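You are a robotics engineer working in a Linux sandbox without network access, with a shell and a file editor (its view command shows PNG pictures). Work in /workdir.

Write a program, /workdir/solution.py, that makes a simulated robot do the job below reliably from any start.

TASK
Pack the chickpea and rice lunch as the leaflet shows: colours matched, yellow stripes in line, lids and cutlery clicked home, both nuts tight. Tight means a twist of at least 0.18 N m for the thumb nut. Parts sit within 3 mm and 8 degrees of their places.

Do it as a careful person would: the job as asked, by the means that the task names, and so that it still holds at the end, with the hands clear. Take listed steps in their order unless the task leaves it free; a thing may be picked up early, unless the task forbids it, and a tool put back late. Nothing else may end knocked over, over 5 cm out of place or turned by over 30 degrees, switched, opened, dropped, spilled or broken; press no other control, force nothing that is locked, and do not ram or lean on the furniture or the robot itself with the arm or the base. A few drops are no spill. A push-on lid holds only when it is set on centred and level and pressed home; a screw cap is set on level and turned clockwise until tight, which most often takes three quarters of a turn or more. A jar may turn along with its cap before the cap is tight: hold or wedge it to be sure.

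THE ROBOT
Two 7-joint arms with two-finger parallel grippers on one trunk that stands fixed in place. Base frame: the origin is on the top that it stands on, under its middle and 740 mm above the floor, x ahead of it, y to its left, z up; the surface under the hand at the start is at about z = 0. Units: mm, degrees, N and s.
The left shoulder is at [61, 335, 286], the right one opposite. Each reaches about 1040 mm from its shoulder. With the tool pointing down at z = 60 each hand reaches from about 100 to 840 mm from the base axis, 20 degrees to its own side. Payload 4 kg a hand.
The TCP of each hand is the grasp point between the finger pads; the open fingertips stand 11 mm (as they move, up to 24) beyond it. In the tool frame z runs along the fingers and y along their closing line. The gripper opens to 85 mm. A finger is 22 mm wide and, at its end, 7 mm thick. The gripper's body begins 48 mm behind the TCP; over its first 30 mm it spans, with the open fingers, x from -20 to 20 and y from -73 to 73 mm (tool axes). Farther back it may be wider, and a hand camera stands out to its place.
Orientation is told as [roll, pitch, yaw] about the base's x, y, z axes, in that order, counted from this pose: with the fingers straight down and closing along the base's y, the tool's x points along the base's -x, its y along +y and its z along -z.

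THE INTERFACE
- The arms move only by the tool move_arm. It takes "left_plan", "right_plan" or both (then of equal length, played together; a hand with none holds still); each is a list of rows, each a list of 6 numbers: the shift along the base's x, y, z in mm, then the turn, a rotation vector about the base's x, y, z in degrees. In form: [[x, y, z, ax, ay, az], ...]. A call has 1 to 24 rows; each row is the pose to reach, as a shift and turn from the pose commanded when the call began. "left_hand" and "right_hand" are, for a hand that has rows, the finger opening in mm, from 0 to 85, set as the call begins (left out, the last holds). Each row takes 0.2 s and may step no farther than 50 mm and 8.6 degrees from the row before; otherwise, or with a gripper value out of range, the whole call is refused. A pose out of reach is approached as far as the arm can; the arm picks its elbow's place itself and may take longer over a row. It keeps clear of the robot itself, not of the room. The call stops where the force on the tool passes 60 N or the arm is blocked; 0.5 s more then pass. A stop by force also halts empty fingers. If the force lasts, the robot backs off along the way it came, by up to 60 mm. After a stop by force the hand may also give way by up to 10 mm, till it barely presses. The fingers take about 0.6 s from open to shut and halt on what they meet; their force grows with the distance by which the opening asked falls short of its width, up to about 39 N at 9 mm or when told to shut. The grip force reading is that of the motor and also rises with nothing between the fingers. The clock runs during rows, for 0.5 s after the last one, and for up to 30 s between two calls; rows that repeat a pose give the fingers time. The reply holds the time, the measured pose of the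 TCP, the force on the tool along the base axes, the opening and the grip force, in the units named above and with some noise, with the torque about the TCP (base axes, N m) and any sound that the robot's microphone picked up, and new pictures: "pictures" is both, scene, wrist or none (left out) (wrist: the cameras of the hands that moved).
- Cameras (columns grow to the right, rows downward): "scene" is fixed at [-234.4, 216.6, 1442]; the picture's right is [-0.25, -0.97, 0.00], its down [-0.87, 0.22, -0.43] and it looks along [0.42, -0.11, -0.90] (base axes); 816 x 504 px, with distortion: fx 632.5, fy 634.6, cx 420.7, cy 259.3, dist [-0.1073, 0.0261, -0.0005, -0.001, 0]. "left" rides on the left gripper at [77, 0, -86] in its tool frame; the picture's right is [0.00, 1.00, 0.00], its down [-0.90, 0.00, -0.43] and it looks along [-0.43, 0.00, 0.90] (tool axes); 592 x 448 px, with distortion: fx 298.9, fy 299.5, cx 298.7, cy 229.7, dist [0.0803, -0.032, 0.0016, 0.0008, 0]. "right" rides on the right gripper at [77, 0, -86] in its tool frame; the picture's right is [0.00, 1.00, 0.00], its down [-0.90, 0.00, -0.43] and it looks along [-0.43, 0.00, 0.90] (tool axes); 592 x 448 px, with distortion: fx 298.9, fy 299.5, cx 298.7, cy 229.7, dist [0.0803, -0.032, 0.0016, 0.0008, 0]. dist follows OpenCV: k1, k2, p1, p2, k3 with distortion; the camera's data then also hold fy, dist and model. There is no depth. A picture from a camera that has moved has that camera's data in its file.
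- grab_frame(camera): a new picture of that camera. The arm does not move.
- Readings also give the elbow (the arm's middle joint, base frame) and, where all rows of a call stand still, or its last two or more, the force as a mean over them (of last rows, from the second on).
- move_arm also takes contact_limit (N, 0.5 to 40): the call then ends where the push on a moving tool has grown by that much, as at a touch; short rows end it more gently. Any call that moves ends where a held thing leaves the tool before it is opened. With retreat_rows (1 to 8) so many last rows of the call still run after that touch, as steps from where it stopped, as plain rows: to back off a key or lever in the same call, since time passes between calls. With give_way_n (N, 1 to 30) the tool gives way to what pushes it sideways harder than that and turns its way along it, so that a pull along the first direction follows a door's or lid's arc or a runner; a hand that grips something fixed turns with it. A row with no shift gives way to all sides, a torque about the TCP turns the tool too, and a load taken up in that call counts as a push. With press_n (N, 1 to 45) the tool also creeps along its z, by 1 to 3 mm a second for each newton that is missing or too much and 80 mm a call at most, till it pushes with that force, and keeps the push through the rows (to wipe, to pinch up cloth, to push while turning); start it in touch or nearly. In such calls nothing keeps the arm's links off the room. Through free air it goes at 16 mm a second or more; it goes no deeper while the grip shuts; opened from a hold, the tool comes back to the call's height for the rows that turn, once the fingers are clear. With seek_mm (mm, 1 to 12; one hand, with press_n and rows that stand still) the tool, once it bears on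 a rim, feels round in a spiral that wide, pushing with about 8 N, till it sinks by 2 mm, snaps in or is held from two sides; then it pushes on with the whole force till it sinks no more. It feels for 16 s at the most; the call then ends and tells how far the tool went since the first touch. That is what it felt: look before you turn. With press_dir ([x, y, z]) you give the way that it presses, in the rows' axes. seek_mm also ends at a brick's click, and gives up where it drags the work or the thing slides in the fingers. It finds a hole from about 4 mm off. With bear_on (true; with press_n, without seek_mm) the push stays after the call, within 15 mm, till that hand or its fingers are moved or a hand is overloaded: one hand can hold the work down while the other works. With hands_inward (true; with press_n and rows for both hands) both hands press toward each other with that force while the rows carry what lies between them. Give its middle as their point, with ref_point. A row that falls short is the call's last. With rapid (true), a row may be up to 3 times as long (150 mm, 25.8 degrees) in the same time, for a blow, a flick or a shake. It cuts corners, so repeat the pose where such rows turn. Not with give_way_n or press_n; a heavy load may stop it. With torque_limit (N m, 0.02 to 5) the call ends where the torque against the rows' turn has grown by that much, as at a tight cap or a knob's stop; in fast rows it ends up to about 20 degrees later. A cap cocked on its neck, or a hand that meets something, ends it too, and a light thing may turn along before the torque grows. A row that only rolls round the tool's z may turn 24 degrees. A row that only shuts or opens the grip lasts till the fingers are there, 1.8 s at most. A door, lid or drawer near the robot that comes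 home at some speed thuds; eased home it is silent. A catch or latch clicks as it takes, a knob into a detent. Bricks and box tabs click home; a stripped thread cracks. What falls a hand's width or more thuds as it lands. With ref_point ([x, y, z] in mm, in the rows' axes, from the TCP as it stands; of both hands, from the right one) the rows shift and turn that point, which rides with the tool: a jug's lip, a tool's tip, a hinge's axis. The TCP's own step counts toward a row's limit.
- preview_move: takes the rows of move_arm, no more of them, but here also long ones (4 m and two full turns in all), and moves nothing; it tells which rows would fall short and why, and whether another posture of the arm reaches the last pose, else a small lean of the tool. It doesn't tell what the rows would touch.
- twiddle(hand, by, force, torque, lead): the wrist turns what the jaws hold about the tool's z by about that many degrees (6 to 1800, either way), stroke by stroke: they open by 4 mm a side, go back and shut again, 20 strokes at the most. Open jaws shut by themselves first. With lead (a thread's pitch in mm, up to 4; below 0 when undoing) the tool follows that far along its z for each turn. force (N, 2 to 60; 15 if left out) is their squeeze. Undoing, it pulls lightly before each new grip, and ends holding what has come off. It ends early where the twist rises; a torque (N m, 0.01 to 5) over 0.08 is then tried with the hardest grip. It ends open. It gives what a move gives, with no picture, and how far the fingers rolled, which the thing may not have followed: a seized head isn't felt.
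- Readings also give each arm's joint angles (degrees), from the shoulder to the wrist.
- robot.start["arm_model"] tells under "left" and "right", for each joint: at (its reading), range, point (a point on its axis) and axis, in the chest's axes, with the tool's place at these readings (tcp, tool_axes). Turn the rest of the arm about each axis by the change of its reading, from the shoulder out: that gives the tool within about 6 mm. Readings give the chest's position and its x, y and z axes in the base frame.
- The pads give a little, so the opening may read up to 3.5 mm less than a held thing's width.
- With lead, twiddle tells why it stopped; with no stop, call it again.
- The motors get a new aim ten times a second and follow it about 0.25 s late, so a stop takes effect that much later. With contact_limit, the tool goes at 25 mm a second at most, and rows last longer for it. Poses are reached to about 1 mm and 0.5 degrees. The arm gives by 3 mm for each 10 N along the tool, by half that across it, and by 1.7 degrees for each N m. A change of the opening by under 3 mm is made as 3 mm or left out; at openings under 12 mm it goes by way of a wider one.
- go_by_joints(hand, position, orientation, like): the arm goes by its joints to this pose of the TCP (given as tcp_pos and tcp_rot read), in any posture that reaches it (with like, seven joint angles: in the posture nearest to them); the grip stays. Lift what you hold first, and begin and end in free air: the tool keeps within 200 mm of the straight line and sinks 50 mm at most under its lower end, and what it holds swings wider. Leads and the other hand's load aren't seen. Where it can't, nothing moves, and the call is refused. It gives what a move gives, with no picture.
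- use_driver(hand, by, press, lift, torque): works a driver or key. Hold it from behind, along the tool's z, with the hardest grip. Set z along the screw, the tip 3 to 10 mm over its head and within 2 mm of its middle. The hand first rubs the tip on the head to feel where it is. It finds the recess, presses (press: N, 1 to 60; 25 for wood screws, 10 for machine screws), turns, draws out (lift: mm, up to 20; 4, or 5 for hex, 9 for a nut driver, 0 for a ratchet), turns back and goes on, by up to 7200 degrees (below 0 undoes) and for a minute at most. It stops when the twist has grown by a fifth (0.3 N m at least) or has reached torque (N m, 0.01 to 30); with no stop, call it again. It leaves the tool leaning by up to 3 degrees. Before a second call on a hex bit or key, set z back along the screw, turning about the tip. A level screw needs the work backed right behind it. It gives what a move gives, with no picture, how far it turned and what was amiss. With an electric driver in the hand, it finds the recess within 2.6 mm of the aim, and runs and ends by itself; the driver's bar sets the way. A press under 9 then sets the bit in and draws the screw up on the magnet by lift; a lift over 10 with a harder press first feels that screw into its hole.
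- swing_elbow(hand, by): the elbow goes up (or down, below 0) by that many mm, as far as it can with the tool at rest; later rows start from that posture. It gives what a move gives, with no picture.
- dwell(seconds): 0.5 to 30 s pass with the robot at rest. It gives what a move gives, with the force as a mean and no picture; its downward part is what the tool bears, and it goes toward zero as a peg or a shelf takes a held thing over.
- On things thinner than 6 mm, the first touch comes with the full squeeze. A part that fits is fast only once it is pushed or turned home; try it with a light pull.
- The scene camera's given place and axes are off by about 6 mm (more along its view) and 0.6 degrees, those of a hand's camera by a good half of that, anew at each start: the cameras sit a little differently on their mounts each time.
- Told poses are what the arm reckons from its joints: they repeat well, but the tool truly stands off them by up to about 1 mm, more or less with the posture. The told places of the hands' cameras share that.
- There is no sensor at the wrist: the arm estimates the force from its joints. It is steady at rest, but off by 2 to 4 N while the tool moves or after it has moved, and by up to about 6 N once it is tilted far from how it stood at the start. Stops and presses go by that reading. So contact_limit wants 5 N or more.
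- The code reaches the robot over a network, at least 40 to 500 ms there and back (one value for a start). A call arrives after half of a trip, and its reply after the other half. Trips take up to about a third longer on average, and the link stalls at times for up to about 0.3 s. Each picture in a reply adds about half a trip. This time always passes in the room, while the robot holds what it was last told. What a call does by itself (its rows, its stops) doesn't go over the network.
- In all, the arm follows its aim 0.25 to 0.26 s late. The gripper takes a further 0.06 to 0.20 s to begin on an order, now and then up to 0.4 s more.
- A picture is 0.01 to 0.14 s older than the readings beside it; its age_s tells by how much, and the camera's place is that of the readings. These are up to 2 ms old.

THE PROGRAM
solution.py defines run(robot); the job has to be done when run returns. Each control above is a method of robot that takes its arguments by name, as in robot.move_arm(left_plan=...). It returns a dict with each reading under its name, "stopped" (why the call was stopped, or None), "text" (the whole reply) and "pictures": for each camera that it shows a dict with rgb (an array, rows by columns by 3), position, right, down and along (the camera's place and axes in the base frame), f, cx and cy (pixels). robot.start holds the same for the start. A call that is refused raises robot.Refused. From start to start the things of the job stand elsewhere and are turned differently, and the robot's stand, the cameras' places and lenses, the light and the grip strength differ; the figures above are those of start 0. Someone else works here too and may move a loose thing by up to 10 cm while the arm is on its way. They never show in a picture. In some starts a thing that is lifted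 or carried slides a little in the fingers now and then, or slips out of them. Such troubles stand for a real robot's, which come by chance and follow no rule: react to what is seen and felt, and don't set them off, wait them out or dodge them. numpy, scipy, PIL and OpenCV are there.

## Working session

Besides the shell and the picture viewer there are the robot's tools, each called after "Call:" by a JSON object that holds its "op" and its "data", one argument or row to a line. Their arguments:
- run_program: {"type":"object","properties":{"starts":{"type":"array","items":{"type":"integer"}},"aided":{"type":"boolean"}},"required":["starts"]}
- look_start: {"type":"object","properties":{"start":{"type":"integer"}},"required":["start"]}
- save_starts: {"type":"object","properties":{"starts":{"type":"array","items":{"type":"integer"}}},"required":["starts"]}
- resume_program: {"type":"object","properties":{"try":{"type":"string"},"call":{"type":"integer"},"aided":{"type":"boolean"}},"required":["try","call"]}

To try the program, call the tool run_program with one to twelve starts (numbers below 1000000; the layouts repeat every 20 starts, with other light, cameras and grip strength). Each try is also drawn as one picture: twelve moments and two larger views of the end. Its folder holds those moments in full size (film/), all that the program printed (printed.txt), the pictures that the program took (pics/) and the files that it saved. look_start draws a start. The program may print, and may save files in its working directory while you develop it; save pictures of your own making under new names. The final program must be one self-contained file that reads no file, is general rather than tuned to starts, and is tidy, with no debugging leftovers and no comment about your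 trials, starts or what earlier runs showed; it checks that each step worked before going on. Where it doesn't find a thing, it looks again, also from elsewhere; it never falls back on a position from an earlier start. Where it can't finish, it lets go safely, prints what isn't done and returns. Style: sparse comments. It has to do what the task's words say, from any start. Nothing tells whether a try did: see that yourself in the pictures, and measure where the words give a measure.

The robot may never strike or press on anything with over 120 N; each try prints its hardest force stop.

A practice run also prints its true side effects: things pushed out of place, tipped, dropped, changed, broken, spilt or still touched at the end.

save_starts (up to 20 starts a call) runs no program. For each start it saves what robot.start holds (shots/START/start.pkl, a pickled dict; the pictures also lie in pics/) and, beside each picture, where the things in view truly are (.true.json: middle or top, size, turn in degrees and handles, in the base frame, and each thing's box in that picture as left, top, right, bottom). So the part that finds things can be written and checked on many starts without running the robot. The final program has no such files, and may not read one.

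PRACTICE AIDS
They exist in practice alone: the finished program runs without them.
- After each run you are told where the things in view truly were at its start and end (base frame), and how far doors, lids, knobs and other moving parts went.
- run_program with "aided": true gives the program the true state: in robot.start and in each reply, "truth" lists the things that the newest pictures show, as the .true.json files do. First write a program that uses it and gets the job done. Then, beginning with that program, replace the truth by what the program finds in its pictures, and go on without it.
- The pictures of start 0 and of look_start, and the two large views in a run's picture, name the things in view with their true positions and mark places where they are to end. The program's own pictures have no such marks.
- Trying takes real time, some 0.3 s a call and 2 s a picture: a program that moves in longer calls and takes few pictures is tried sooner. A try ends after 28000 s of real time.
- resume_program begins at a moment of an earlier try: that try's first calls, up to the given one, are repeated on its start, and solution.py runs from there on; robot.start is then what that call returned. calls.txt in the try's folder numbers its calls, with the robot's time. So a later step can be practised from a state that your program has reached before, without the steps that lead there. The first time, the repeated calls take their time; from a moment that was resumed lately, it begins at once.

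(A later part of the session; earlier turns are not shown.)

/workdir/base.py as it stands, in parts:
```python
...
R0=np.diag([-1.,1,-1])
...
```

Call:
{"op": "run_program", "data": {
  "starts": [0],
  "aided": true
}}

```text
start 0: the program ran to its end; ended at 229 s after 141 calls; force stops 0; side effects: none; picture: runs/003_start0/film.png
truly, at the start (base frame, mm): deep lunch tier middle [473.0, 60.0, 70.0], turned -90.0 degrees; rice tub middle [333.0, 495.0, 29.0], turned -30.0 degrees; chickpea tub middle [536.0, 249.0, 29.0], turned 96.0 degrees; shallow lunch tier middle [535.0, 394.0, 28.0], turned -166.0 degrees; cilantro pot middle [380.0, -239.0, 21.0], turned 98.0 degrees; lemon pot middle [321.0, -27.0, 21.0], turned 116.0 degrees; yogurt pot middle [369.0, -338.0, 21.0], turned -103.0 degrees; chili pot middle [375.0, 99.0, 21.0], turned 12.0 degrees; lunch box cover middle [475.0, -240.0, 24.0], turned -90.0 degrees; rice tub lid middle [202.0, 119.0, 12.0], turned 46.0 degrees; chickpea tub lid middle [218.0, 320.0, 12.0], turned -121.0 degrees; green pot cap middle [276.0, -160.0, 12.0], turned 37.0 degrees; yellow pot cap middle [178.0, -234.0, 10.0], turned 119.0 degrees; blue pot cap middle [281.0, -397.0, 9.0], turned 151.0 degrees; orange pot cap middle [183.0, -133.0, 10.0], turned -23.0 degrees; lunch spoon middle [210.0, -7.0, 12.0], turned 165.0 degrees
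truly, at the end (base frame, mm): deep lunch tier middle [473.0, 60.0, 70.0], turned -90.0 degrees; rice tub middle [333.0, 495.0, 29.0], turned -30.0 degrees; chickpea tub middle [536.0, 249.0, 29.0], turned 96.0 degrees; shallow lunch tier middle [535.0, 394.0, 28.0], turned -166.0 degrees; cilantro pot middle [380.0, -239.0, 21.0], turned 98.0 degrees; lemon pot middle [321.0, -27.0, 21.0], turned 116.0 degrees; yogurt pot middle [369.0, -338.0, 21.0], turned -103.0 degrees; chili pot middle [375.0, 99.0, 21.0], turned 12.0 degrees; lunch box cover middle [475.0, -240.0, 24.0], turned -90.0 degrees; rice tub lid middle [202.0, 119.0, 12.0], turned 46.0 degrees; chickpea tub lid middle [218.0, 320.0, 12.0], turned -121.0 degrees; green pot cap middle [276.0, -160.0, 12.0], turned 37.0 degrees; yellow pot cap middle [178.0, -234.0, 10.0], turned 119.0 degrees; blue pot cap middle [281.0, -397.0, 9.0], turned 151.0 degrees; orange pot cap middle [183.0, -133.0, 10.0], turned -23.0 degrees; lunch spoon middle [210.0, -7.0, 12.0], turned 165.0 degrees
  75.] -> [-0.4 -0.2  0.2] [0.3 0.1 0. ] [-1.0, 1.1, 0.3] 85.3 [28.2, 28.3, 40.3, 131.2, -36.2, 31.9, -109.5] None
right [ 369. -338.   75.] -> [-0.6 -0.4 -0.2] [0.1 0.1 0.3] [-0.1, 0.5, -1.9] 85.3 [16.0, 25.4, 23.3, 130.8, -21.9, 27.4, -64.8] None
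right [ 369. -338.   75.] -> [-0.4 -0.5 -0.2] [0.1 0.1 0.2] [0.1, -0.4, -1.0] 85.3 [-3.6, 24.6, -2.1, 130.1, 1.8, 25.4, 0.2] None
right [ 369. -338.   75.] -> [-0.4 -0.2  0. ] [-0.1  0.  -0.1] [1.1, -0.3, -0.3] 85.3 [-22.3, 27.5, -27.0, 129.5, 26.7, 28.2, 64.0] None
right [ 276. -160.   55.] -> [-0.6  0.1  0. ] [-0.3 -0.1 -0.2] [-0.9, -0.7, -0.7] 85.3 [24.4, 27.3, -18.2, 136.6, 26.7, 19.3, 23.7] None
right [ 276. -160.   55.] -> [-0.1 -0.4 -0.5] [0.1 0.  0. ] [1.1, -0.9, -2.2] 85.3 [40.7, 25.7, 3.8, 137.4, -6.1, 17.0, -31.5] None
right [ 276. -160.   55.] -> [-0.2 -0.1 -0.3] [ 0.1 -0.1 -0.3] [-0.5, -0.4, -0.2] 85.3 [59.3, 27.2, 28.0, 138.2, -36.6, 21.1, -89.6] None
right [210.  -7.  55.] -> [-0.8  0.7 -0.1] [-0.3 -0.1  0.1] [0.8, -0.9, -0.8] 85.3 [92.6, 35.2, 37.9, 123.5, -38.8, 33.9, -131.3] None
right [210.  -7.  55.] -> [ 0.1 -0.5 -0.5] [0.2 0.  0.4] [-0.2, 0.0, -1.0] 85.3 [73.7, 31.1, 12.1, 123.3, -14.2, 26.7, -65.2] None
right [210.  -7.  55.] -> [ 0.2 -0.5 -0.1] [0.1 0.2 0.3] [0.7, -0.4, -1.4] 85.3 [55.3, 31.9, -12.6, 122.5, 14.3, 26.9, -3.6] None
right [210.  -7.  55.] -> [ 0.1  0.  -0.2] [ 0.1 -0.1 -0.1] [0.2, 0.7, -0.4] 85.3 [39.3, 36.9, -35.8, 121.8, 39.8, 33.4, 60.8] None
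right [300.   0. 100.] -> [-0.2  0.  -0.4] [ 0.1  0.2 -0. ] [-0.3, -0.3, -1.2] 85.3 [22.6, 38.9, -46.5, 109.6, 37.4, 48.0, 91.0] None
right [300.   0. 100.] -> [-0.5  0.  -0.5] [0.  0.1 0. ] [-0.5, 0.0, -0.9] 85.3 [22.8, 38.8, -46.4, 109.7, 37.5, 47.9, 90.7] None
right [300.   0. 100.] -> [-0.5  0.  -0.6] [0.  0.1 0. ] [-0.4, -0.1, -0.9] 69.9 [22.8, 38.8, -46.4, 109.7, 37.5, 47.9, 90.7] None
right [300.   0. 100.] -> [-0.5  0.  -0.6] [0.  0.1 0. ] [-0.4, -0.2, -0.9] 57.1 [22.8, 38.8, -46.4, 109.7, 37.5, 47.9, 90.7] None
right [300.   0. 100.] -> [-0.5  0.  -0.6] [0.  0.1 0. ] [-0.4, -0.1, -0.9] 44.1 [22.8, 38.8, -46.4, 109.7, 37.5, 47.9, 90.7] None
right [300.   0. 100.] -> [-0.5  0.  -0.6] [0.  0.1 0. ] [-0.5, -0.2, -0.8] 25.2 [22.8, 38.8, -46.4, 109.7, 37.5, 47.9, 90.7] None
right [300.   0. 100.] -> [-0.5  0.  -0.6] [0.  0.1 0. ] [-0.3, -0.4, -0.9] 12.0 [22.8, 38.8, -46.4, 109.7, 37.5, 47.9, 90.7] None
right [300.   0. 100.] -> [-0.5  0.  -0.6] [0.  0.1 0. ] [-0.3, -0.4, -1.0] 0.0 [22.8, 38.8, -46.4, 109.7, 37.5, 47.9, 90.7] None
```

```bash
cd /workdir/runs/003_start0; ls; cut -c1-900 printed.txt | head -48; grep -A1 STOP printed.txt | cut -c1-300
```

```text
calls.txt
film
film.png
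log.pkl
pics
printed.txt
solution.py
{'stopped': None, 'text': 'left hand would fall short: row 2, 3 (row 2: joint 4 at its end (1 is at the shoulder); short by 136.0 mm and 0.0 degrees; another posture of the arm reaches the last pose)', 'left hand would fall short': 'row 2, 3 (row 2: joint 4 at its end (1 is at the shoulder); short by 136.0 mm and 0.0 degrees; another posture of the arm reaches the last pose)', 'truth': [{'name': 'deep lunch tier', 'centre': [473.0, 60.0, 70.0], 'size': [236.0, 116.0, 128.0], 'yaw': -90.0, 'tilt': 0, 'foot_top_z': [6.0, 134.0]}, {'name': 'rice tub', 'centre': [333.0, 495.0, 29.0], 'size': [52.0, 98.0, 46.0], 'yaw': -30.0, 'tilt': 0, 'foot_top_z': [6.0, 52.0]}, {'name': 'chickpea tub', 'centre': [536.0, 249.0, 29.0], 'size': [52.0, 98.0, 46.0], 'yaw': 96.0, 'tilt': 0, 'foot_top_z': [6.0, 52.0]}, {'name': 'shallow lunch tier', 'centre': [535.0, 394.0, 28.0], 'size': [234.0, 116.0, 44.0], 'y
{'stopped': None, 'text': 'every row is in reach', 'every row is in reach': '', 'truth': [{'name': 'deep lunch tier', 'centre': [473.0, 60.0, 70.0], 'size': [236.0, 116.0, 128.0], 'yaw': -90.0, 'tilt': 0, 'foot_top_z': [6.0, 134.0]}, {'name': 'rice tub', 'centre': [333.0, 495.0, 29.0], 'size': [52.0, 98.0, 46.0], 'yaw': -30.0, 'tilt': 0, 'foot_top_z': [6.0, 52.0]}, {'name': 'chickpea tub', 'centre': [536.0, 249.0, 29.0], 'size': [52.0, 98.0, 46.0], 'yaw': 96.0, 'tilt': 0, 'foot_top_z': [6.0, 52.0]}, {'name': 'shallow lunch tier', 'centre': [535.0, 394.0, 28.0], 'size': [234.0, 116.0, 44.0], 'yaw': -166.0, 'tilt': 0, 'foot_top_z': [6.0, 50.0]}, {'name': 'cilantro pot', 'centre': [380.0, -239.0, 21.0], 'size': [38.0, 38.0, 30.0], 'yaw': 98.0, 'tilt': 0, 'foot_top_z': [6.0, 36.0]}, {'name': 'lemon pot', 'centre': [321.0, -27.0, 21.0], 'size': [38.0, 38.0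, 30.0], 'yaw': 116.0, 'tilt': 0, 'fo
{'stopped': None, 'text': 'taken', 'taken': ''}
left [400. 200. 250.] -> [-0.3  0.2 -0.3] [-0.2 -0.2 -0. ] [0.2, -0.3, -0.7] 85.3 [-3.6, 13.3, -29.6, 104.5, 7.2, 63.9, 151.6] None
left [400. 200. 250.] -> [-0.2  0.1 -0.2] [0. 0. 0.] [0.2, -0.5, -0.7] 85.3 [-3.4, 13.5, -29.5, 104.3, 7.3, 64.1, 151.4] None
left [400.5 200.  250. ] -> [ 0.3 -0.2 -0.1] [0. 0. 0.] [-0.5, 0.1, -0.6] 85.3 [-3.4, 13.6, -29.5, 104.1, 7.4, 64.2, 151.3] None
left [401. 200. 250.] -> [-0.5 -0.1  0. ] [0. 0. 0.] [-0.5, 0.3, -0.5] 85.3 [-3.4, 13.5, -29.5, 104.2, 7.3, 64.2, 151.4] None
left [401.5 200.  250. ] -> [ 0.1 -0.6  0. ] [0. 0. 0.] [-0.8, 0.9, -0.6] 85.3 [-3.3, 13.7, -29.5, 104.0, 7.4, 64.2, 151.3] None
left [401.5 200.5 250. ] -> [ 0.2  0.3 -0.1] [0. 0. 0.] [-1.0, 0.5, -0.4] 85.3 [-3.5, 13.7, -29.5, 104.0, 7.4, 64.2, 151.5] None
left [401.5 201.  250. ] -> [ 0.2 -0.3 -0.1] [0. 0. 0.] [-1.1, 0.4, -0.3] 85.3 [-3.5, 13.7, -29.5, 104.0, 7.4, 64.2, 151.5] None
left [401.5 201.  240. ] -> [-0.6 -0.1  0. ] [0. 0. 0.] [-0.5, 0.8, 0.6] 85.3 [-3.3, 14.3, -29.4, 105.3, 7.8, 62.4, 151.0] None
left [401.5 201.  230. ] -> [ 0.1 -0.2  0.4] [0. 0. 0.] [-0.5, -0.3, 0.4] 85.3 [-3.1, 15.1, -29.3, 106.4, 8.4, 60.7, 150.5] None
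left [401.5 201.  220. ] -> [ 0.1 -0.2  0. ] [0.  0.1 0. ] [-0.7, 0.4, -0.5] 85.3 [-2.8, 15.9, -29.1, 107.5, 8.9, 58.9, 150.0] None
left [400. 200. 250.] -> [-0.2  0.2  0.2] [-0.1 -0.1 -0. ] [0.0, 0.9, -0.9] 85.3 [-3.7, 13.4, -29.8, 104.4, 7.3, 64.0, 151.4] None
left [400. 200. 250.] -> [-0.4  0.  -0.1] [0. 0. 0.] [-0.1, 0.7, -0.7] 85.3 [-3.6, 13.5, -29.8, 104.3, 7.4, 64.1, 151.3] None
left [473.  60. 190.] -> [-0.2 -0.1 -1.3] [ 0.2  0.2 -0. ] [-1.3, 1.3, -0.7] 85.3 [15.9, 34.3, -28.0, 86.1, 17.1, 64.2, 132.6] None
left [473.  60. 190.] -> [ 0.1 -0.5  0.1] [-0.1  0.2  0.3] [-1.7, -0.4, -0.4] 85.3 [25.3, 31.8, -12.1, 86.6, 7.0, 62.5, 80.8] None
left [473.  60. 190.] -> [ 0.1 -0.1 -0.1] [-0.   0.2  0.2] [0.7, 0.0, -0.4] 85.3 [34.2, 31.0, 2.0, 86.9, -1.3, 62.3, 27.9] None
left [473.  60. 190.] -> [ 0.1  0.3 -0.3] [-0.1  0.1  0.2] [-1.5, -0.4, -0.1] 85.3 [47.0, 31.6, 22.3, 87.8, -13.1, 63.1, -42.0] None
left [473.  60. 190.] -> [-0.1 -0.2 -0.5] [-0.  -0.1 -0.2] [-0.7, 1.5, -0.7] 85.3 [57.9, 34.6, 40.5, 88.3, -23.8, 65.8, -102.4] None
left [473. 130. 230.] -> [-0.2  0.   0.4] [-0.2  0.  -0.3] [0.2, -1.0, -0.2] 85.3 [46.4, 24.6, 39.1, 95.9, -27.9, 65.5, -87.9] None
left [543.  60. 230.] -> [0.4 0.5 0.1] [ 0.2 -0.  -0.2] [-1.7, 0.0, -1.1] 85.3 [34.2, 44.2, 17.6, 56.5, -15.4, 90.4, -19.0] None
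left [473. -10. 230.] -> [ 0.2 -0.4  0.7] [-0.1 -0.3 -0.4] [0.6, -0.1, 0.2] 85.3 [44.1, 39.0, 1.0, 65.3, 6.9, 82.4, 45.7] None
left [403.  60. 230.] -> [-0.5  0.4 -0.2] [ 0.1 -0.1 -0.4] [-1.0, 0.3, -1.0] 85.3 [27.6, 18.1, -20.1, 102.1, 16.6, 54.9, 125.1] None
left [535. 394. 220.] -> [ 0.4 -1.2  0.9] [-0.1  0.1  0.1] [-0.3, 1.1, -0.6] 85.3 [-9.9, 27.5, -3.4, 86.8, 1.7, 65.8, 141.1] None
left [535. 394. 130.] -> [0.  0.1 0.7] [-0.1  0.1  0.2] [0.2, -0.2, 0.8] 85.3 [-10.4, 33.9, -3.8, 94.7, 2.7, 51.6, 140.3] None
left [535. 394. 130.] -> [0.3 0.2 0.3] [0.1 0.1 0. ] [-0.5, 0.1, -0.9] 85.3 [0.2, 33.9, 12.3, 95.1, -8.6, 52.0, 91.3] None
left [535. 394. 130.] -> [0.1 0.4 0.5] [ 0.  -0.1  0. ] [-2.6, -0.7, -1.9] 85.3 [15.6, 37.1, 36.9, 95.9, -26.0, 55.7, 16.6] None
left [535. 394. 130.] -> [0.4 0.  0.2] [ 0.  -0.2  0. ] [-1.9, 1.3, 0.7] 85.3 [27.0, 44.5, 58.8, 96.4, -42.0, 63.7, -59.8] None
left [518.1 461.9 130. ] -> [-0.2  0.5  0.2] [-0.1 -0.  -0.1] [-0.2, -0.3, -0.3] 85.3 [9.7, 43.2, 53.9, 96.1, -47.0, 68.4, -44.0] None
left [602.9 410.9 130. ] -> [ 0.9 -0.1  0.6] [-0.   0.1 -0.2] [-0.8, -0.6, -0.6] 85.3 [6.6, 51.4, 33.9, 66.1, -25.4, 79.9, 12.0] None
left [551.9 326.1 130. ] -> [ 0.9 -0.1  0.1] [ 0.  -0.1 -0.1] [0.4, -0.3, 0.6] 85.3 [17.2, 37.8, 17.9, 89.5, -1.4, 56.9, 74.3] None
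left [474.4 359.  130. ] -> [ 0.4 -0.4  0.9] [ 0.1 -0.2  0. ] [0.9, 1.5, -0.3] 85.3 [-2.6, 22.8, -2.9, 116.5, 11.5, 32.3, 140.8] None
left [536. 249. 110.] -> [ 0.8 -0.1  0.1] [ 0.   0.3 -0.1] [1.0, 0.0, -1.2] 85.3 [-0.8, 37.5, -16.1, 94.4, 12.7, 50.2, 159.7] None
left [536. 249. 110.] -> [ 0.4 -0.6  0.6] [-0.1 -0.1  0.1] [-0.2, 0.9, -1.1] 85.3 [31.1, 38.8, 34.2, 96.4, -26.3, 52.9, 7.2] None
left [536. 249. 200.] -> [0.1 0.2 0.4] [-0.1  0.   0. ] [-1.0, 0.4, -1.6] 85.3 [32.7, 31.8, 36.7, 89.4, -20.2, 65.6, 8.3] None
left [333. 495. 200.] -> [ 0.3 -0.3  0.3] [-0.2  0.  -0.1] [-0.5, -0.7, -0.7] 85.3 [2.5, 10.6, 39.8, 118.8, -8.6, 53.4, 72.0] None
left [333. 495.  90.] -> [-0.1  0.3 -0.3] [-0.2  0.3  0. ] [0.0, -0.4, -0.7] 85.3 [-6.2, 25.3, 33.0, 128.1, -24.9, 33.1, 87.9] None
left [333. 495.  90.] -> [ 0.4 -0.1  0.2] [ 0.  -0.1  0.2] [-1.7, 0.9, -0.7] 85.3 [11.0, 32.4, 58.6, 129.0, -43.8, 41.5, 18.6] None
left [333. 495.  90.] -> [ 0.8 -0.2  0.1] [ 0.2 -0.1  0. ] [-0.3, 0.1, -1.3] 85.3 [20.5, 46.0, 79.8, 129.3, -57.3, 57.3, -55.1] None
left [370. 250. 150.] -> [ 0.1 -0.5  0.3] [0.4 0.1 0. ] [-1.3, 0.3, -0.6] 85.3 [71.7, 35.8, 83.9, 124.3, -42.1, 59.3, -54.5] None
left [370. 250.  50.] -> [ 0.3  0.1 -0.2] [0.1 0.2 0.1] [0.2, 0.2, 0.9] 85.3 [58.9, 45.9, 66.4, 130.7, -62.3, 47.9, -38.9] None
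left [370. 250.  50.] -> [ 0.6 -0.3  0.4] [ 0.3  0.1 -0.2] [-1.5, 1.2, -0.5] 85.3 [47.8, 35.7, 46.0, 130.3, -49.0, 33.4, 36.4] None
left [370. 250.  50.] -> [ 0.2 -0.5  1.2] [-0.1 -0.1 -0.2] [-1.2, -1.0, -1.6] 85.3 [29.7, 29.9, 20.6, 130.0, -26.2, 23.8, 102.7] None
left [370. 250.  50.] -> [ 0.3 -0.2  0.4] [ 0.   0.1 -0.1] [0.5, -1.8, -0.4] 85.3 [64.0, 57.0, 80.6, 130.9, -68.6, 62.7, -121.1] None
left [202. 119. 100.] -> [-0.2  0.3  0. ] [-0.1  0.   0. ] [1.0, 0.2, 0.5] 85.3 [114.3, 42.8, 89.7, 139.6, -55.3, 55.8, -165.7] None
left [202. 119.  60.] -> [0.8 0.2 0.2] [ 0.1 -0.  -0.1] [1.4, 0.6, 1.4] 85.3 [107.7, 47.2, 80.2, 142.1, -66.2, 52.1, -157.7] None
left [202. 119.  60.] -> [0.4 0.3 0.4] [ 0.1  0.1 -0.3] [-0.1, 0.1, -0.7] 85.3 [58.9, 23.3, 4.2, 140.5, -6.1, 16.3, 71.1] None
```

```bash
cd /workdir; cat > tl.py <<'E'
import pickle,numpy as np,cv2
def load(run): return pickle.load(open(f'/workdir/runs/{run}/log.pkl','rb'))
def sheet(ims,out,cols,scale=1.0,labels=None):
    ims=[cv2.resize(i,None,fx=scale,fy=scale,interpolation=cv2.INTER_CUBIC if scale>1 else cv2.INTER_AREA) for i in ims]
    h=max(i.shape[0] for i in ims);w=max(i.shape[1] for i in ims)
    rows=(len(ims)+cols-1)//cols
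    M=np.zeros((rows*h,cols*w,3),np.uint8)
    for k,i in enumerate(ims):
        i=np.ascontiguousarray(i[...,::-1])
        if labels: cv2.putText(i,str(labels[k]),(3,14),0,.5,(255,255,255),1)
        M[k//cols*h:k//cols*h+i.shape[0],k%cols*w:k%cols*w+i.shape[1]]=i
    cv2.imwrite('/workdir/v/'+out+'.png',M)
E
python3 - <<'E'
from tl import *
L=load('003_start0')
print([(i,t,c) for i,(t,c,r) in enumerate(L)])
print({k:v for k,v in L[1][2]['pictures']['left'].items() if k!='rgb'})
idx=[1,2,3,6,7,8,10,11,12,14,15,17]
sheet([L[i][2]['pictures'][L[i][1]]['rgb'] for i in idx],'a',3,1,idx)
E
```

```text
[(0, None, 'left'), (1, 'deep', 'left'), (2, 'deep', 'left'), (3, 'deep', 'left'), (4, 'deep', 'left'), (5, 'deep', 'left'), (6, 'deep', 'left'), (7, 'deep', 'left'), (8, 'deep', 'left'), (9, 'deep', 'left'), (10, 'shallow', 'left'), (11, 'shallow', 'left'), (12, 'shallow', 'left'), (13, 'shallow', 'left'), (14, 'shallow', 'left'), (15, 'shallow', 'left'), (16, 'shallow', 'left'), (17, 'shallow', 'left'), (18, 'tub', 'left'), (19, 'tub', 'left'), (20, 'rice', 'left'), (21, 'rice', 'left'), (22, 'rice', 'left'), (23, 'fork', 'left'), (24, 'fork', 'left'), (25, 'fork', 'left'), (26, 'fork', 'left'), (27, 'lid', 'left'), (28, 'lid', 'left'), (29, 'lid', 'left'), (30, 'cover', 'right'), (31, 'cover', 'right'), (32, 'cover', 'right'), (33, 'cover', 'right'), (34, 'cover', 'right'), (35, 'cover', 'right'), (36, 'pot', 'right'), (37, 'pot', 'right'), (38, 'pot', 'right'), (39, 'pot', 'right'), (40, 'cap', 'right'), (41, 'cap', 'right'), (42, 'cap', 'right'), (43, 'spoon', 'right'), (44, 'spoon', 'right'), (45, 'spoon', 'right'), (46, 'spoon', 'right'), (47, 'gap', 'right'), (48, 'gap', 'right'), (49, 'gap', 'right'), (50, 'gap', 'right'), (51, 'gap', 'right'), (52, 'gap', 'right'),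 (53, 'gap', 'right')]
{'position': array([396.6,  60.1, 275.9]), 'right': array([-3.e-04,  1.e+00,  3.e-04]), 'down': array([9.025e-01, 1.000e-04, 4.307e-01]), 'along': array([ 4.307e-01,  4.000e-04, -9.025e-01]), 'f': 298.9, 'cx': 298.7, 'cy': 229.7, 'fy': 299.5, 'dist': array([ 0.0803, -0.032 ,  0.0016,  0.0008,  0.    ]), 'model': 'radial', 'age_s': 0.026}
```

View /workdir/v/a.png

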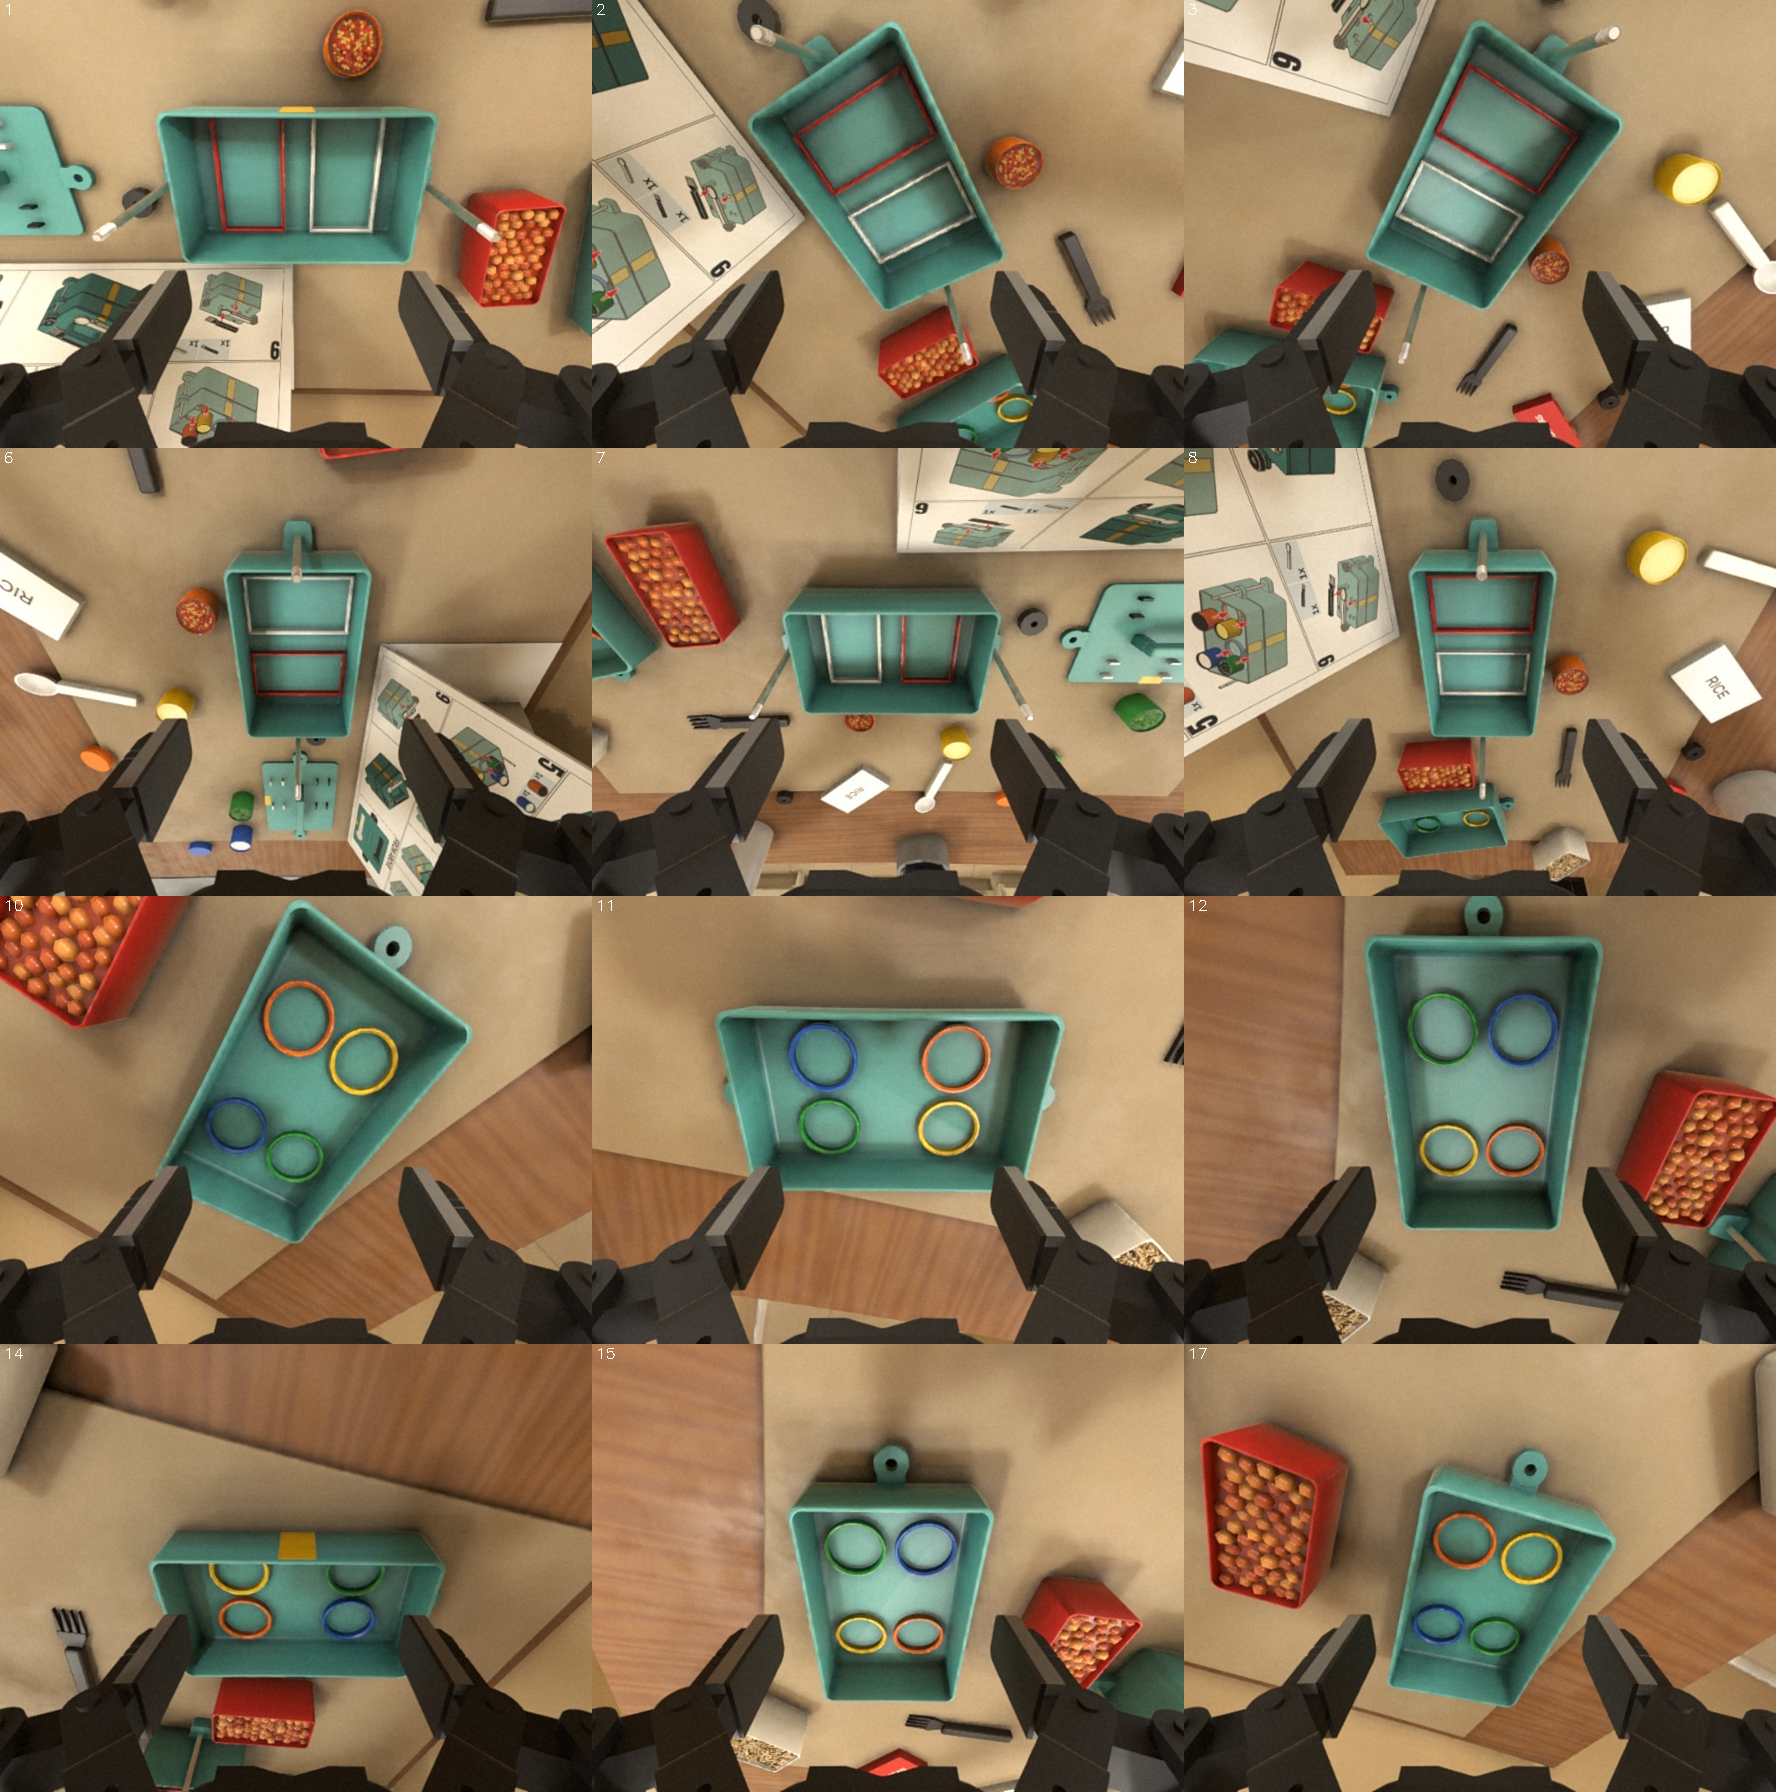

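```bash
cd /workdir; cat > sfm.py <<'E'
from tl import *
from scipy.spatial.transform import Rotation as Rot
from scipy.optimize import least_squares
import sys
class Cam:
    def __init__(s,p,m=np.zeros(6)):
        s.rgb=p['rgb']; s.K=np.array([[p['f'],0,p['cx']],[0,p['fy'],p['cy']],[0,0,1]]); s.d=np.array(p['dist'],float)
        A=np.stack([p['right'],p['down'],p['along']],1); U,_,V=np.linalg.svd(A); s.R0=U@V; s.c0=np.array(p['position'],float); s.set(m)
    def set(s,m):
        s.R=s.R0@Rot.from_rotvec(m[3:],degrees=True).as_matrix(); s.c=s.c0+s.R0@m[:3]
    def proj(s,P):
        q=(np.asarray(P,float)-s.c)@s.R; x,y=q[...,0]/q[...,2],q[...,1]/q[...,2]; r=x*x+y*y; k1,k2,p1,p2,_=s.d
        g=1+k1*r+k2*r*r
        return np.stack([s.K[0,0]*(x*g+2*p1*x*y+p2*(r+2*x*x))+s.K[0,2],s.K[1,1]*(y*g+p1*(r+2*y*y)+2*p2*x*y)+s.K[1,2]],-1)
    def norm(s,uv):
        u=cv2.undistortPoints(np.asarray(uv,float).reshape(-1,1,2),s.K,s.d)[:,0]; return np.c_[u,np.ones(len(u))]
    def ortho(s,T,xr,yr,z,res):
        X,Y=np.meshgrid(np.arange(xr[0],xr[1],res),np.arange(yr[1],yr[0],-res))
        P=np.stack([X,Y,np.full_like(X,z)],-1)@T[:3,:3].T+T[:3,3]
        uv=s.proj(P).astype(np.float32)
        return cv2.remap(s.rgb,uv[...,0],uv[...,1],cv2.INTER_CUBIC)
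def calib(pics):
    cams=[Cam(p) for p in pics]
    sift=cv2.SIFT_create(contrastThreshold=0.02)
    F=[]
    for c in cams:
        g=cv2.cvtColor(c.rgb,cv2.COLOR_RGB2GRAY); m=np.full(g.shape,255,np.uint8); m[265:,:195]=0;m[265:,395:]=0;m[415:]=0
        k,d=sift.detectAndCompute(g,m); F.append((c.norm([x.pt for x in k])-np.array([.25/299,.25/299,0]),d))
    M=[]
    for i in range(len(cams)):
        for j in range(i):
            b=np.linalg.norm(cams[i].c-cams[j].c)
            if b>260 or b<30: continue
            mm=[a for a,b in cv2.BFMatcher().knnMatch(F[i][1],F[j][1],k=2) if a.distance<.75*b.distance]
            if len(mm)>5: M.append((i,j,F[i][0][[a.queryIdx for a in mm]],F[j][0][[a.trainIdx for a in mm]]))
    def res(x,keep=None):
        for c in cams: c.set(x[:6])
        out=[]
        for i,j,a,b in M:
            u=a@cams[i].R.T; v=b@cams[j].R.T; t=cams[i].c-cams[j].c
            e=np.einsum('ij,ij->i',np.cross(u,v),np.tile(t,(len(u),1)))
            out.append(299*e/np.sqrt((np.cross(t,u)**2).sum(1)+(np.cross(t,v)**2).sum(1)))
        return np.concatenate(out)
    x=np.zeros(6)
    for sc in (4,2,1,.5):
        x=least_squares(res,x,loss='cauchy',f_scale=sc).x; r=res(x)
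        print(np.round(x,2),len(r),(abs(r)<1.5).mean(),np.median(abs(r)))
    return x
if __name__=='__main__':
    L=load('003_start0'); out={}
    for h in ('left','right'):
        out[h]=calib([r['pictures'][c] for t,c,r in L if c==h and t!='gap'])
    pickle.dump(out,open('mount0.pkl','wb'))
E
time python3 sfm.py
```

```text
[ 1.77  5.62 -3.08  0.27 -0.11 -0.09] 4207 0.4200142619443784 6.804678764559971
[ 1.79  4.43 -2.65  0.06 -0.11 -0.1 ] 4207 0.4200142619443784 6.794033500806944
[ 1.78  4.14 -2.47  0.02 -0.11 -0.11] 4207 0.4200142619443784 6.8401940083232144
[ 1.76  4.03 -2.35  0.01 -0.11 -0.12] 4207 0.420251961017352 6.84088953522107
[-0.1   1.46  4.77 -0.04 -0.4  -0.11] 982 0.3910386965376782 7.499497913760422
[ 0.05  1.92  3.72 -0.11 -0.43 -0.1 ] 982 0.3910386965376782 7.550184952199342
[ 0.08  2.19  3.17 -0.14 -0.43 -0.09] 982 0.3910386965376782 7.485709718670188
[ 0.08  2.34  2.94 -0.13 -0.43 -0.08] 982 0.39307535641547864 7.447604337479701
real	0m5.215s
user	0m7.305s
sys	0m0.444s
```

```bash
cd /workdir; cat >> tl.py <<'E'
def pose(x,y,z,yaw):
    a=np.radians(yaw); T=np.eye(4); T[:2,:2]=[[np.cos(a),-np.sin(a)],[np.sin(a),np.cos(a)]]; T[:3,3]=x,y,z; return T
E
python3 - <<'E'
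from sfm import *
L=load('003_start0'); M=pickle.load(open('mount0.pkl','rb'))
C=[Cam(r['pictures'][c],M[c]) for t,c,r in L]
def crop(i,P,w,h,s):
    u=C[i].proj(P).astype(int); im=cv2.copyMakeBorder(C[i].rgb,200,200,200,200,0)
    return cv2.resize(im[u[1]-h//2+200:u[1]+h//2+200,u[0]-w//2+200:u[0]+w//2+200],None,fx=s,fy=s,interpolation=cv2.INTER_CUBIC)
ims=[crop(i,P,200,150,3) for i,P in [(1,(473,-45,110)),(15,(510,500,10)),(31,(475,-345,10)),(33,(475,-345,10)),(30,(437,-210,12)),(34,(460,-230,20)),(23,(370,250,12)),(24,(370,270,12)),(44,(200,-7,12)),(46,(200,-7,12)),(36,(369,-338,25)),(40,(276,-160,12))]]
sheet(ims,'a',3)
E
```

```text
(no output)
```

View /workdir/v/a.png

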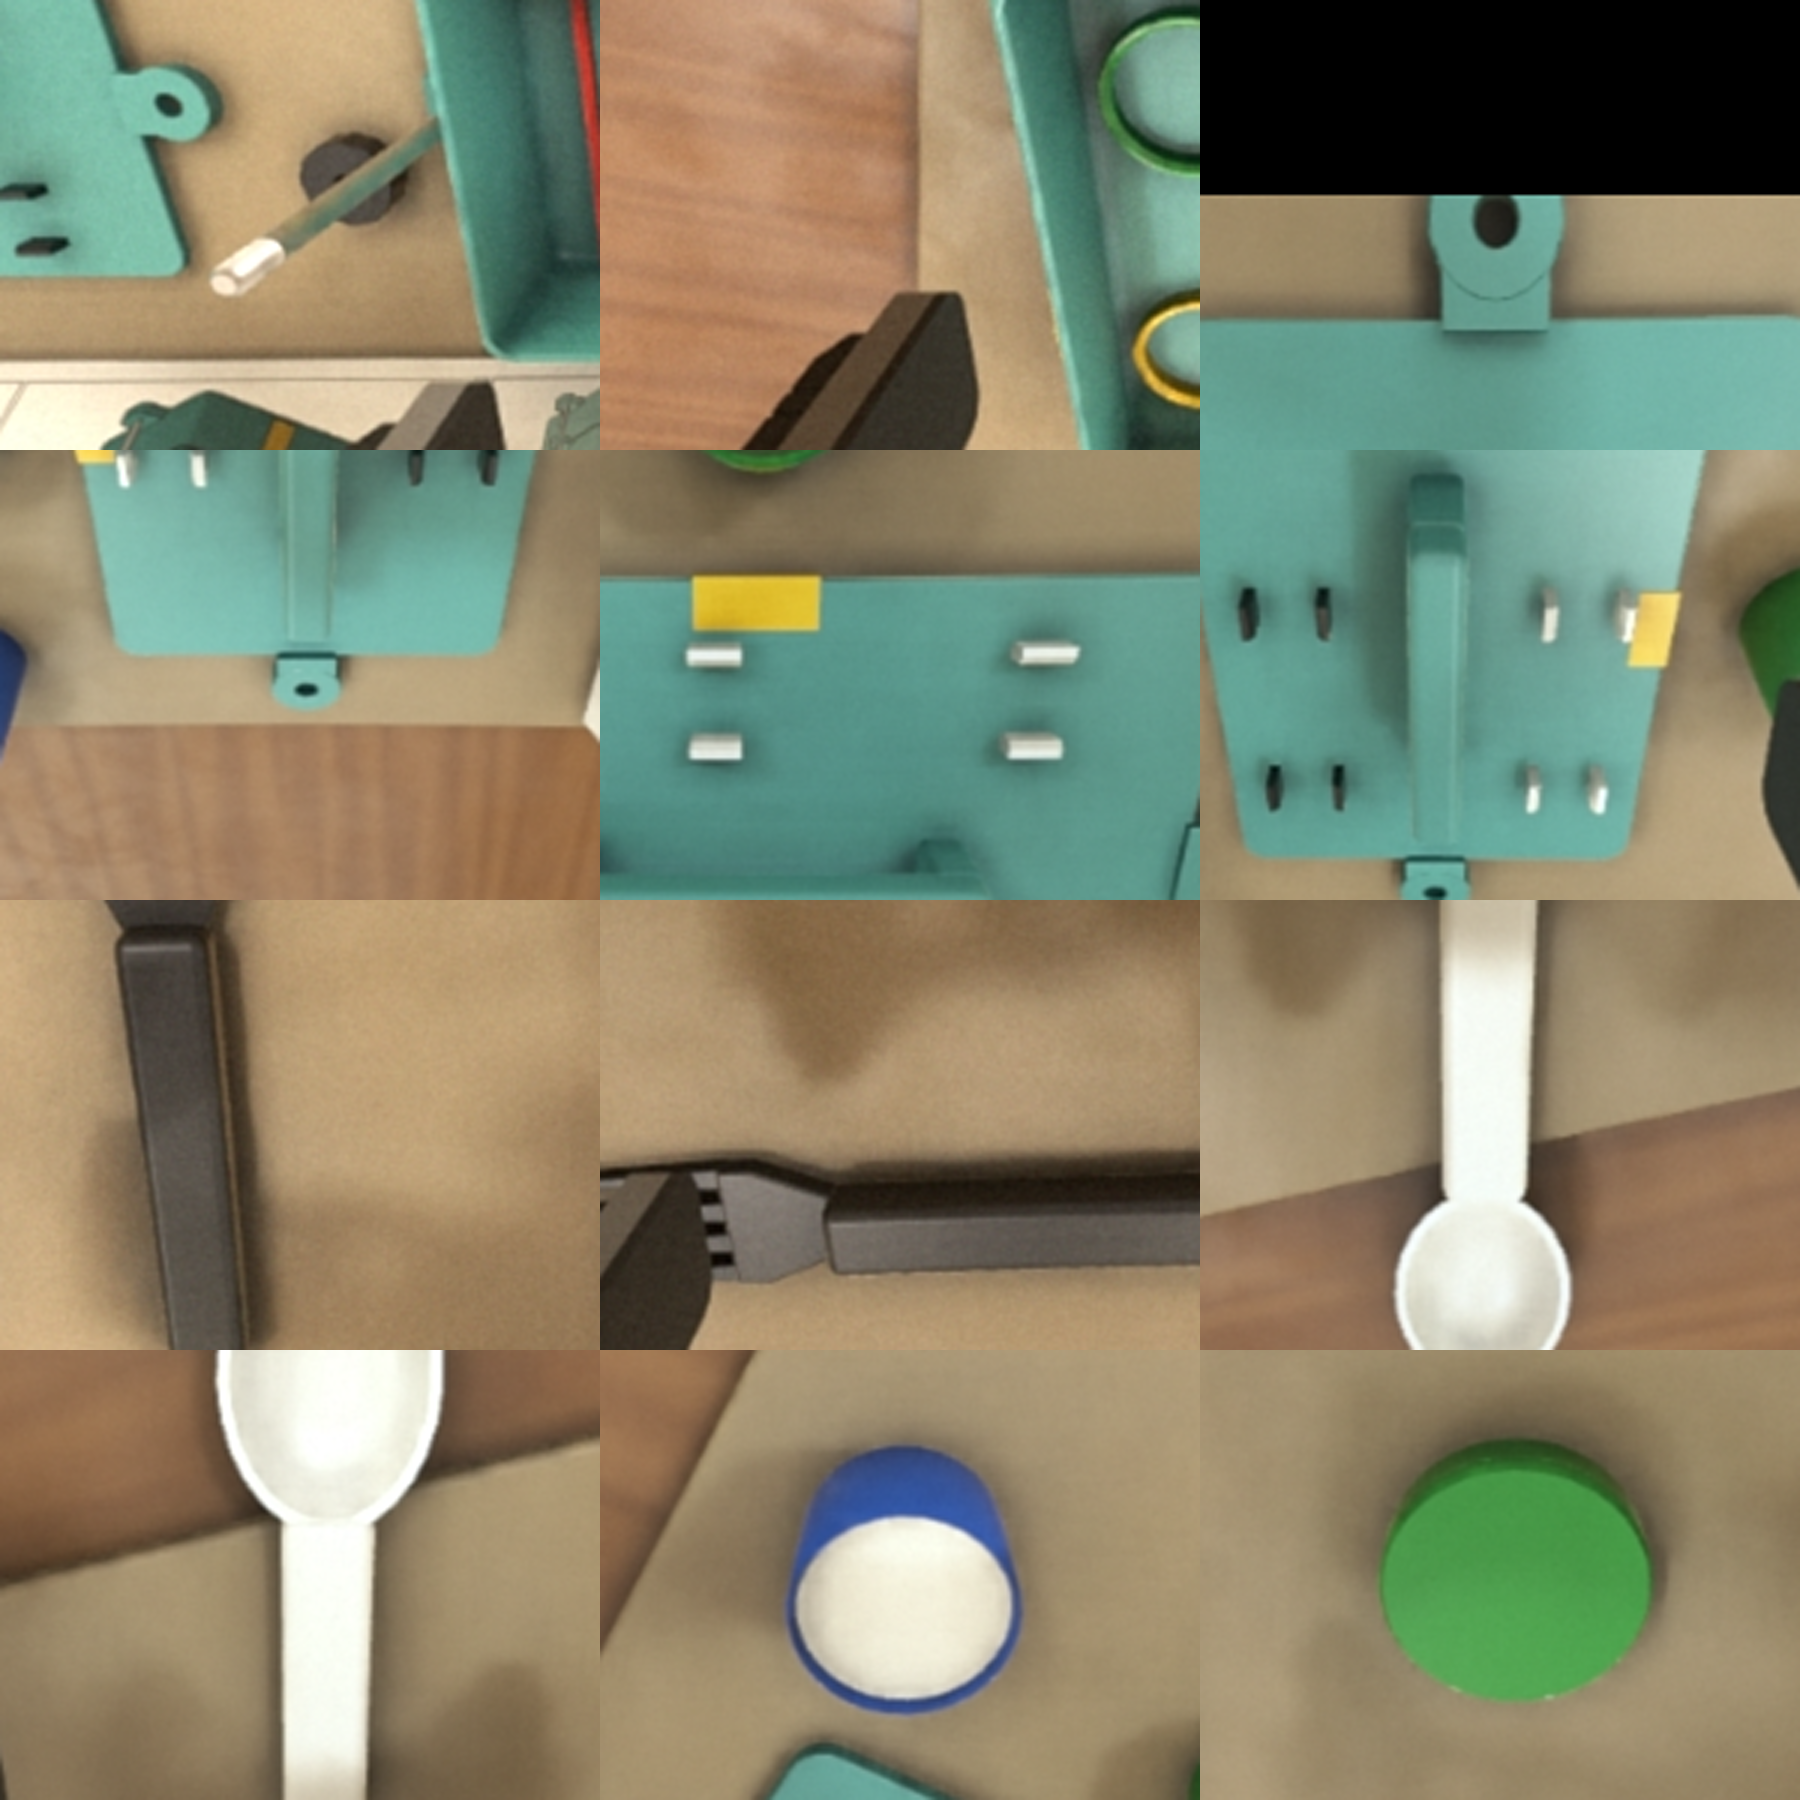

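```bash
cd /workdir; cat >> sfm.py <<'E'
def grid(im,xr,yr,res,step=10,lab=20):
    im=np.ascontiguousarray(im); o=im.copy()
    for x in range(int(np.ceil(xr[0]/step)*step),xr[1],step):
        u=int(round((x-xr[0])/res)); cv2.line(o,(u,0),(u,im.shape[0]),(255,0,255),1)
    for y in range(int(np.ceil(yr[0]/step)*step),yr[1],step):
        v=int(round((yr[1]-y)/res)); cv2.line(o,(0,v),(im.shape[1],v),(255,0,255),1)
    im=cv2.addWeighted(im,.72,o,.28,0)
    for x in range(int(np.ceil(xr[0]/lab)*lab),xr[1],lab): cv2.putText(im,str(x),(int((x-xr[0])/res)-8,12),0,.4,(0,0,0),1)
    for y in range(int(np.ceil(yr[0]/lab)*lab),yr[1],lab): cv2.putText(im,str(y),(0,int((yr[1]-y)/res)+4),0,.4,(0,0,0),1)
    return im
E
python3 - <<'E'
from sfm import *
L=load('003_start0'); M=pickle.load(open('mount0.pkl','rb'))
C=[Cam(r['pictures'][c],M[c]) for t,c,r in L]
xr,yr,res=(-125,125),(-65,65),.28
def o(idx,T,z): return grid(np.mean([C[i].ortho(T,xr,yr,z,res) for i in idx],0).astype(np.uint8),xr,yr,res)
D=pose(473,60,6,-90);S=pose(535,394,6,-166);V=pose(475,-240,6,-90)
sheet([o([2,3,4,5],D,7),o([1,2,3,4,5,7],D,60),o([11,12,13],S,7),o([11,12,15,17],S,44),o([30,31,32],V,4),o([30,31,32],V,12)],'a',2)
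E
```

```text
(no output)
```

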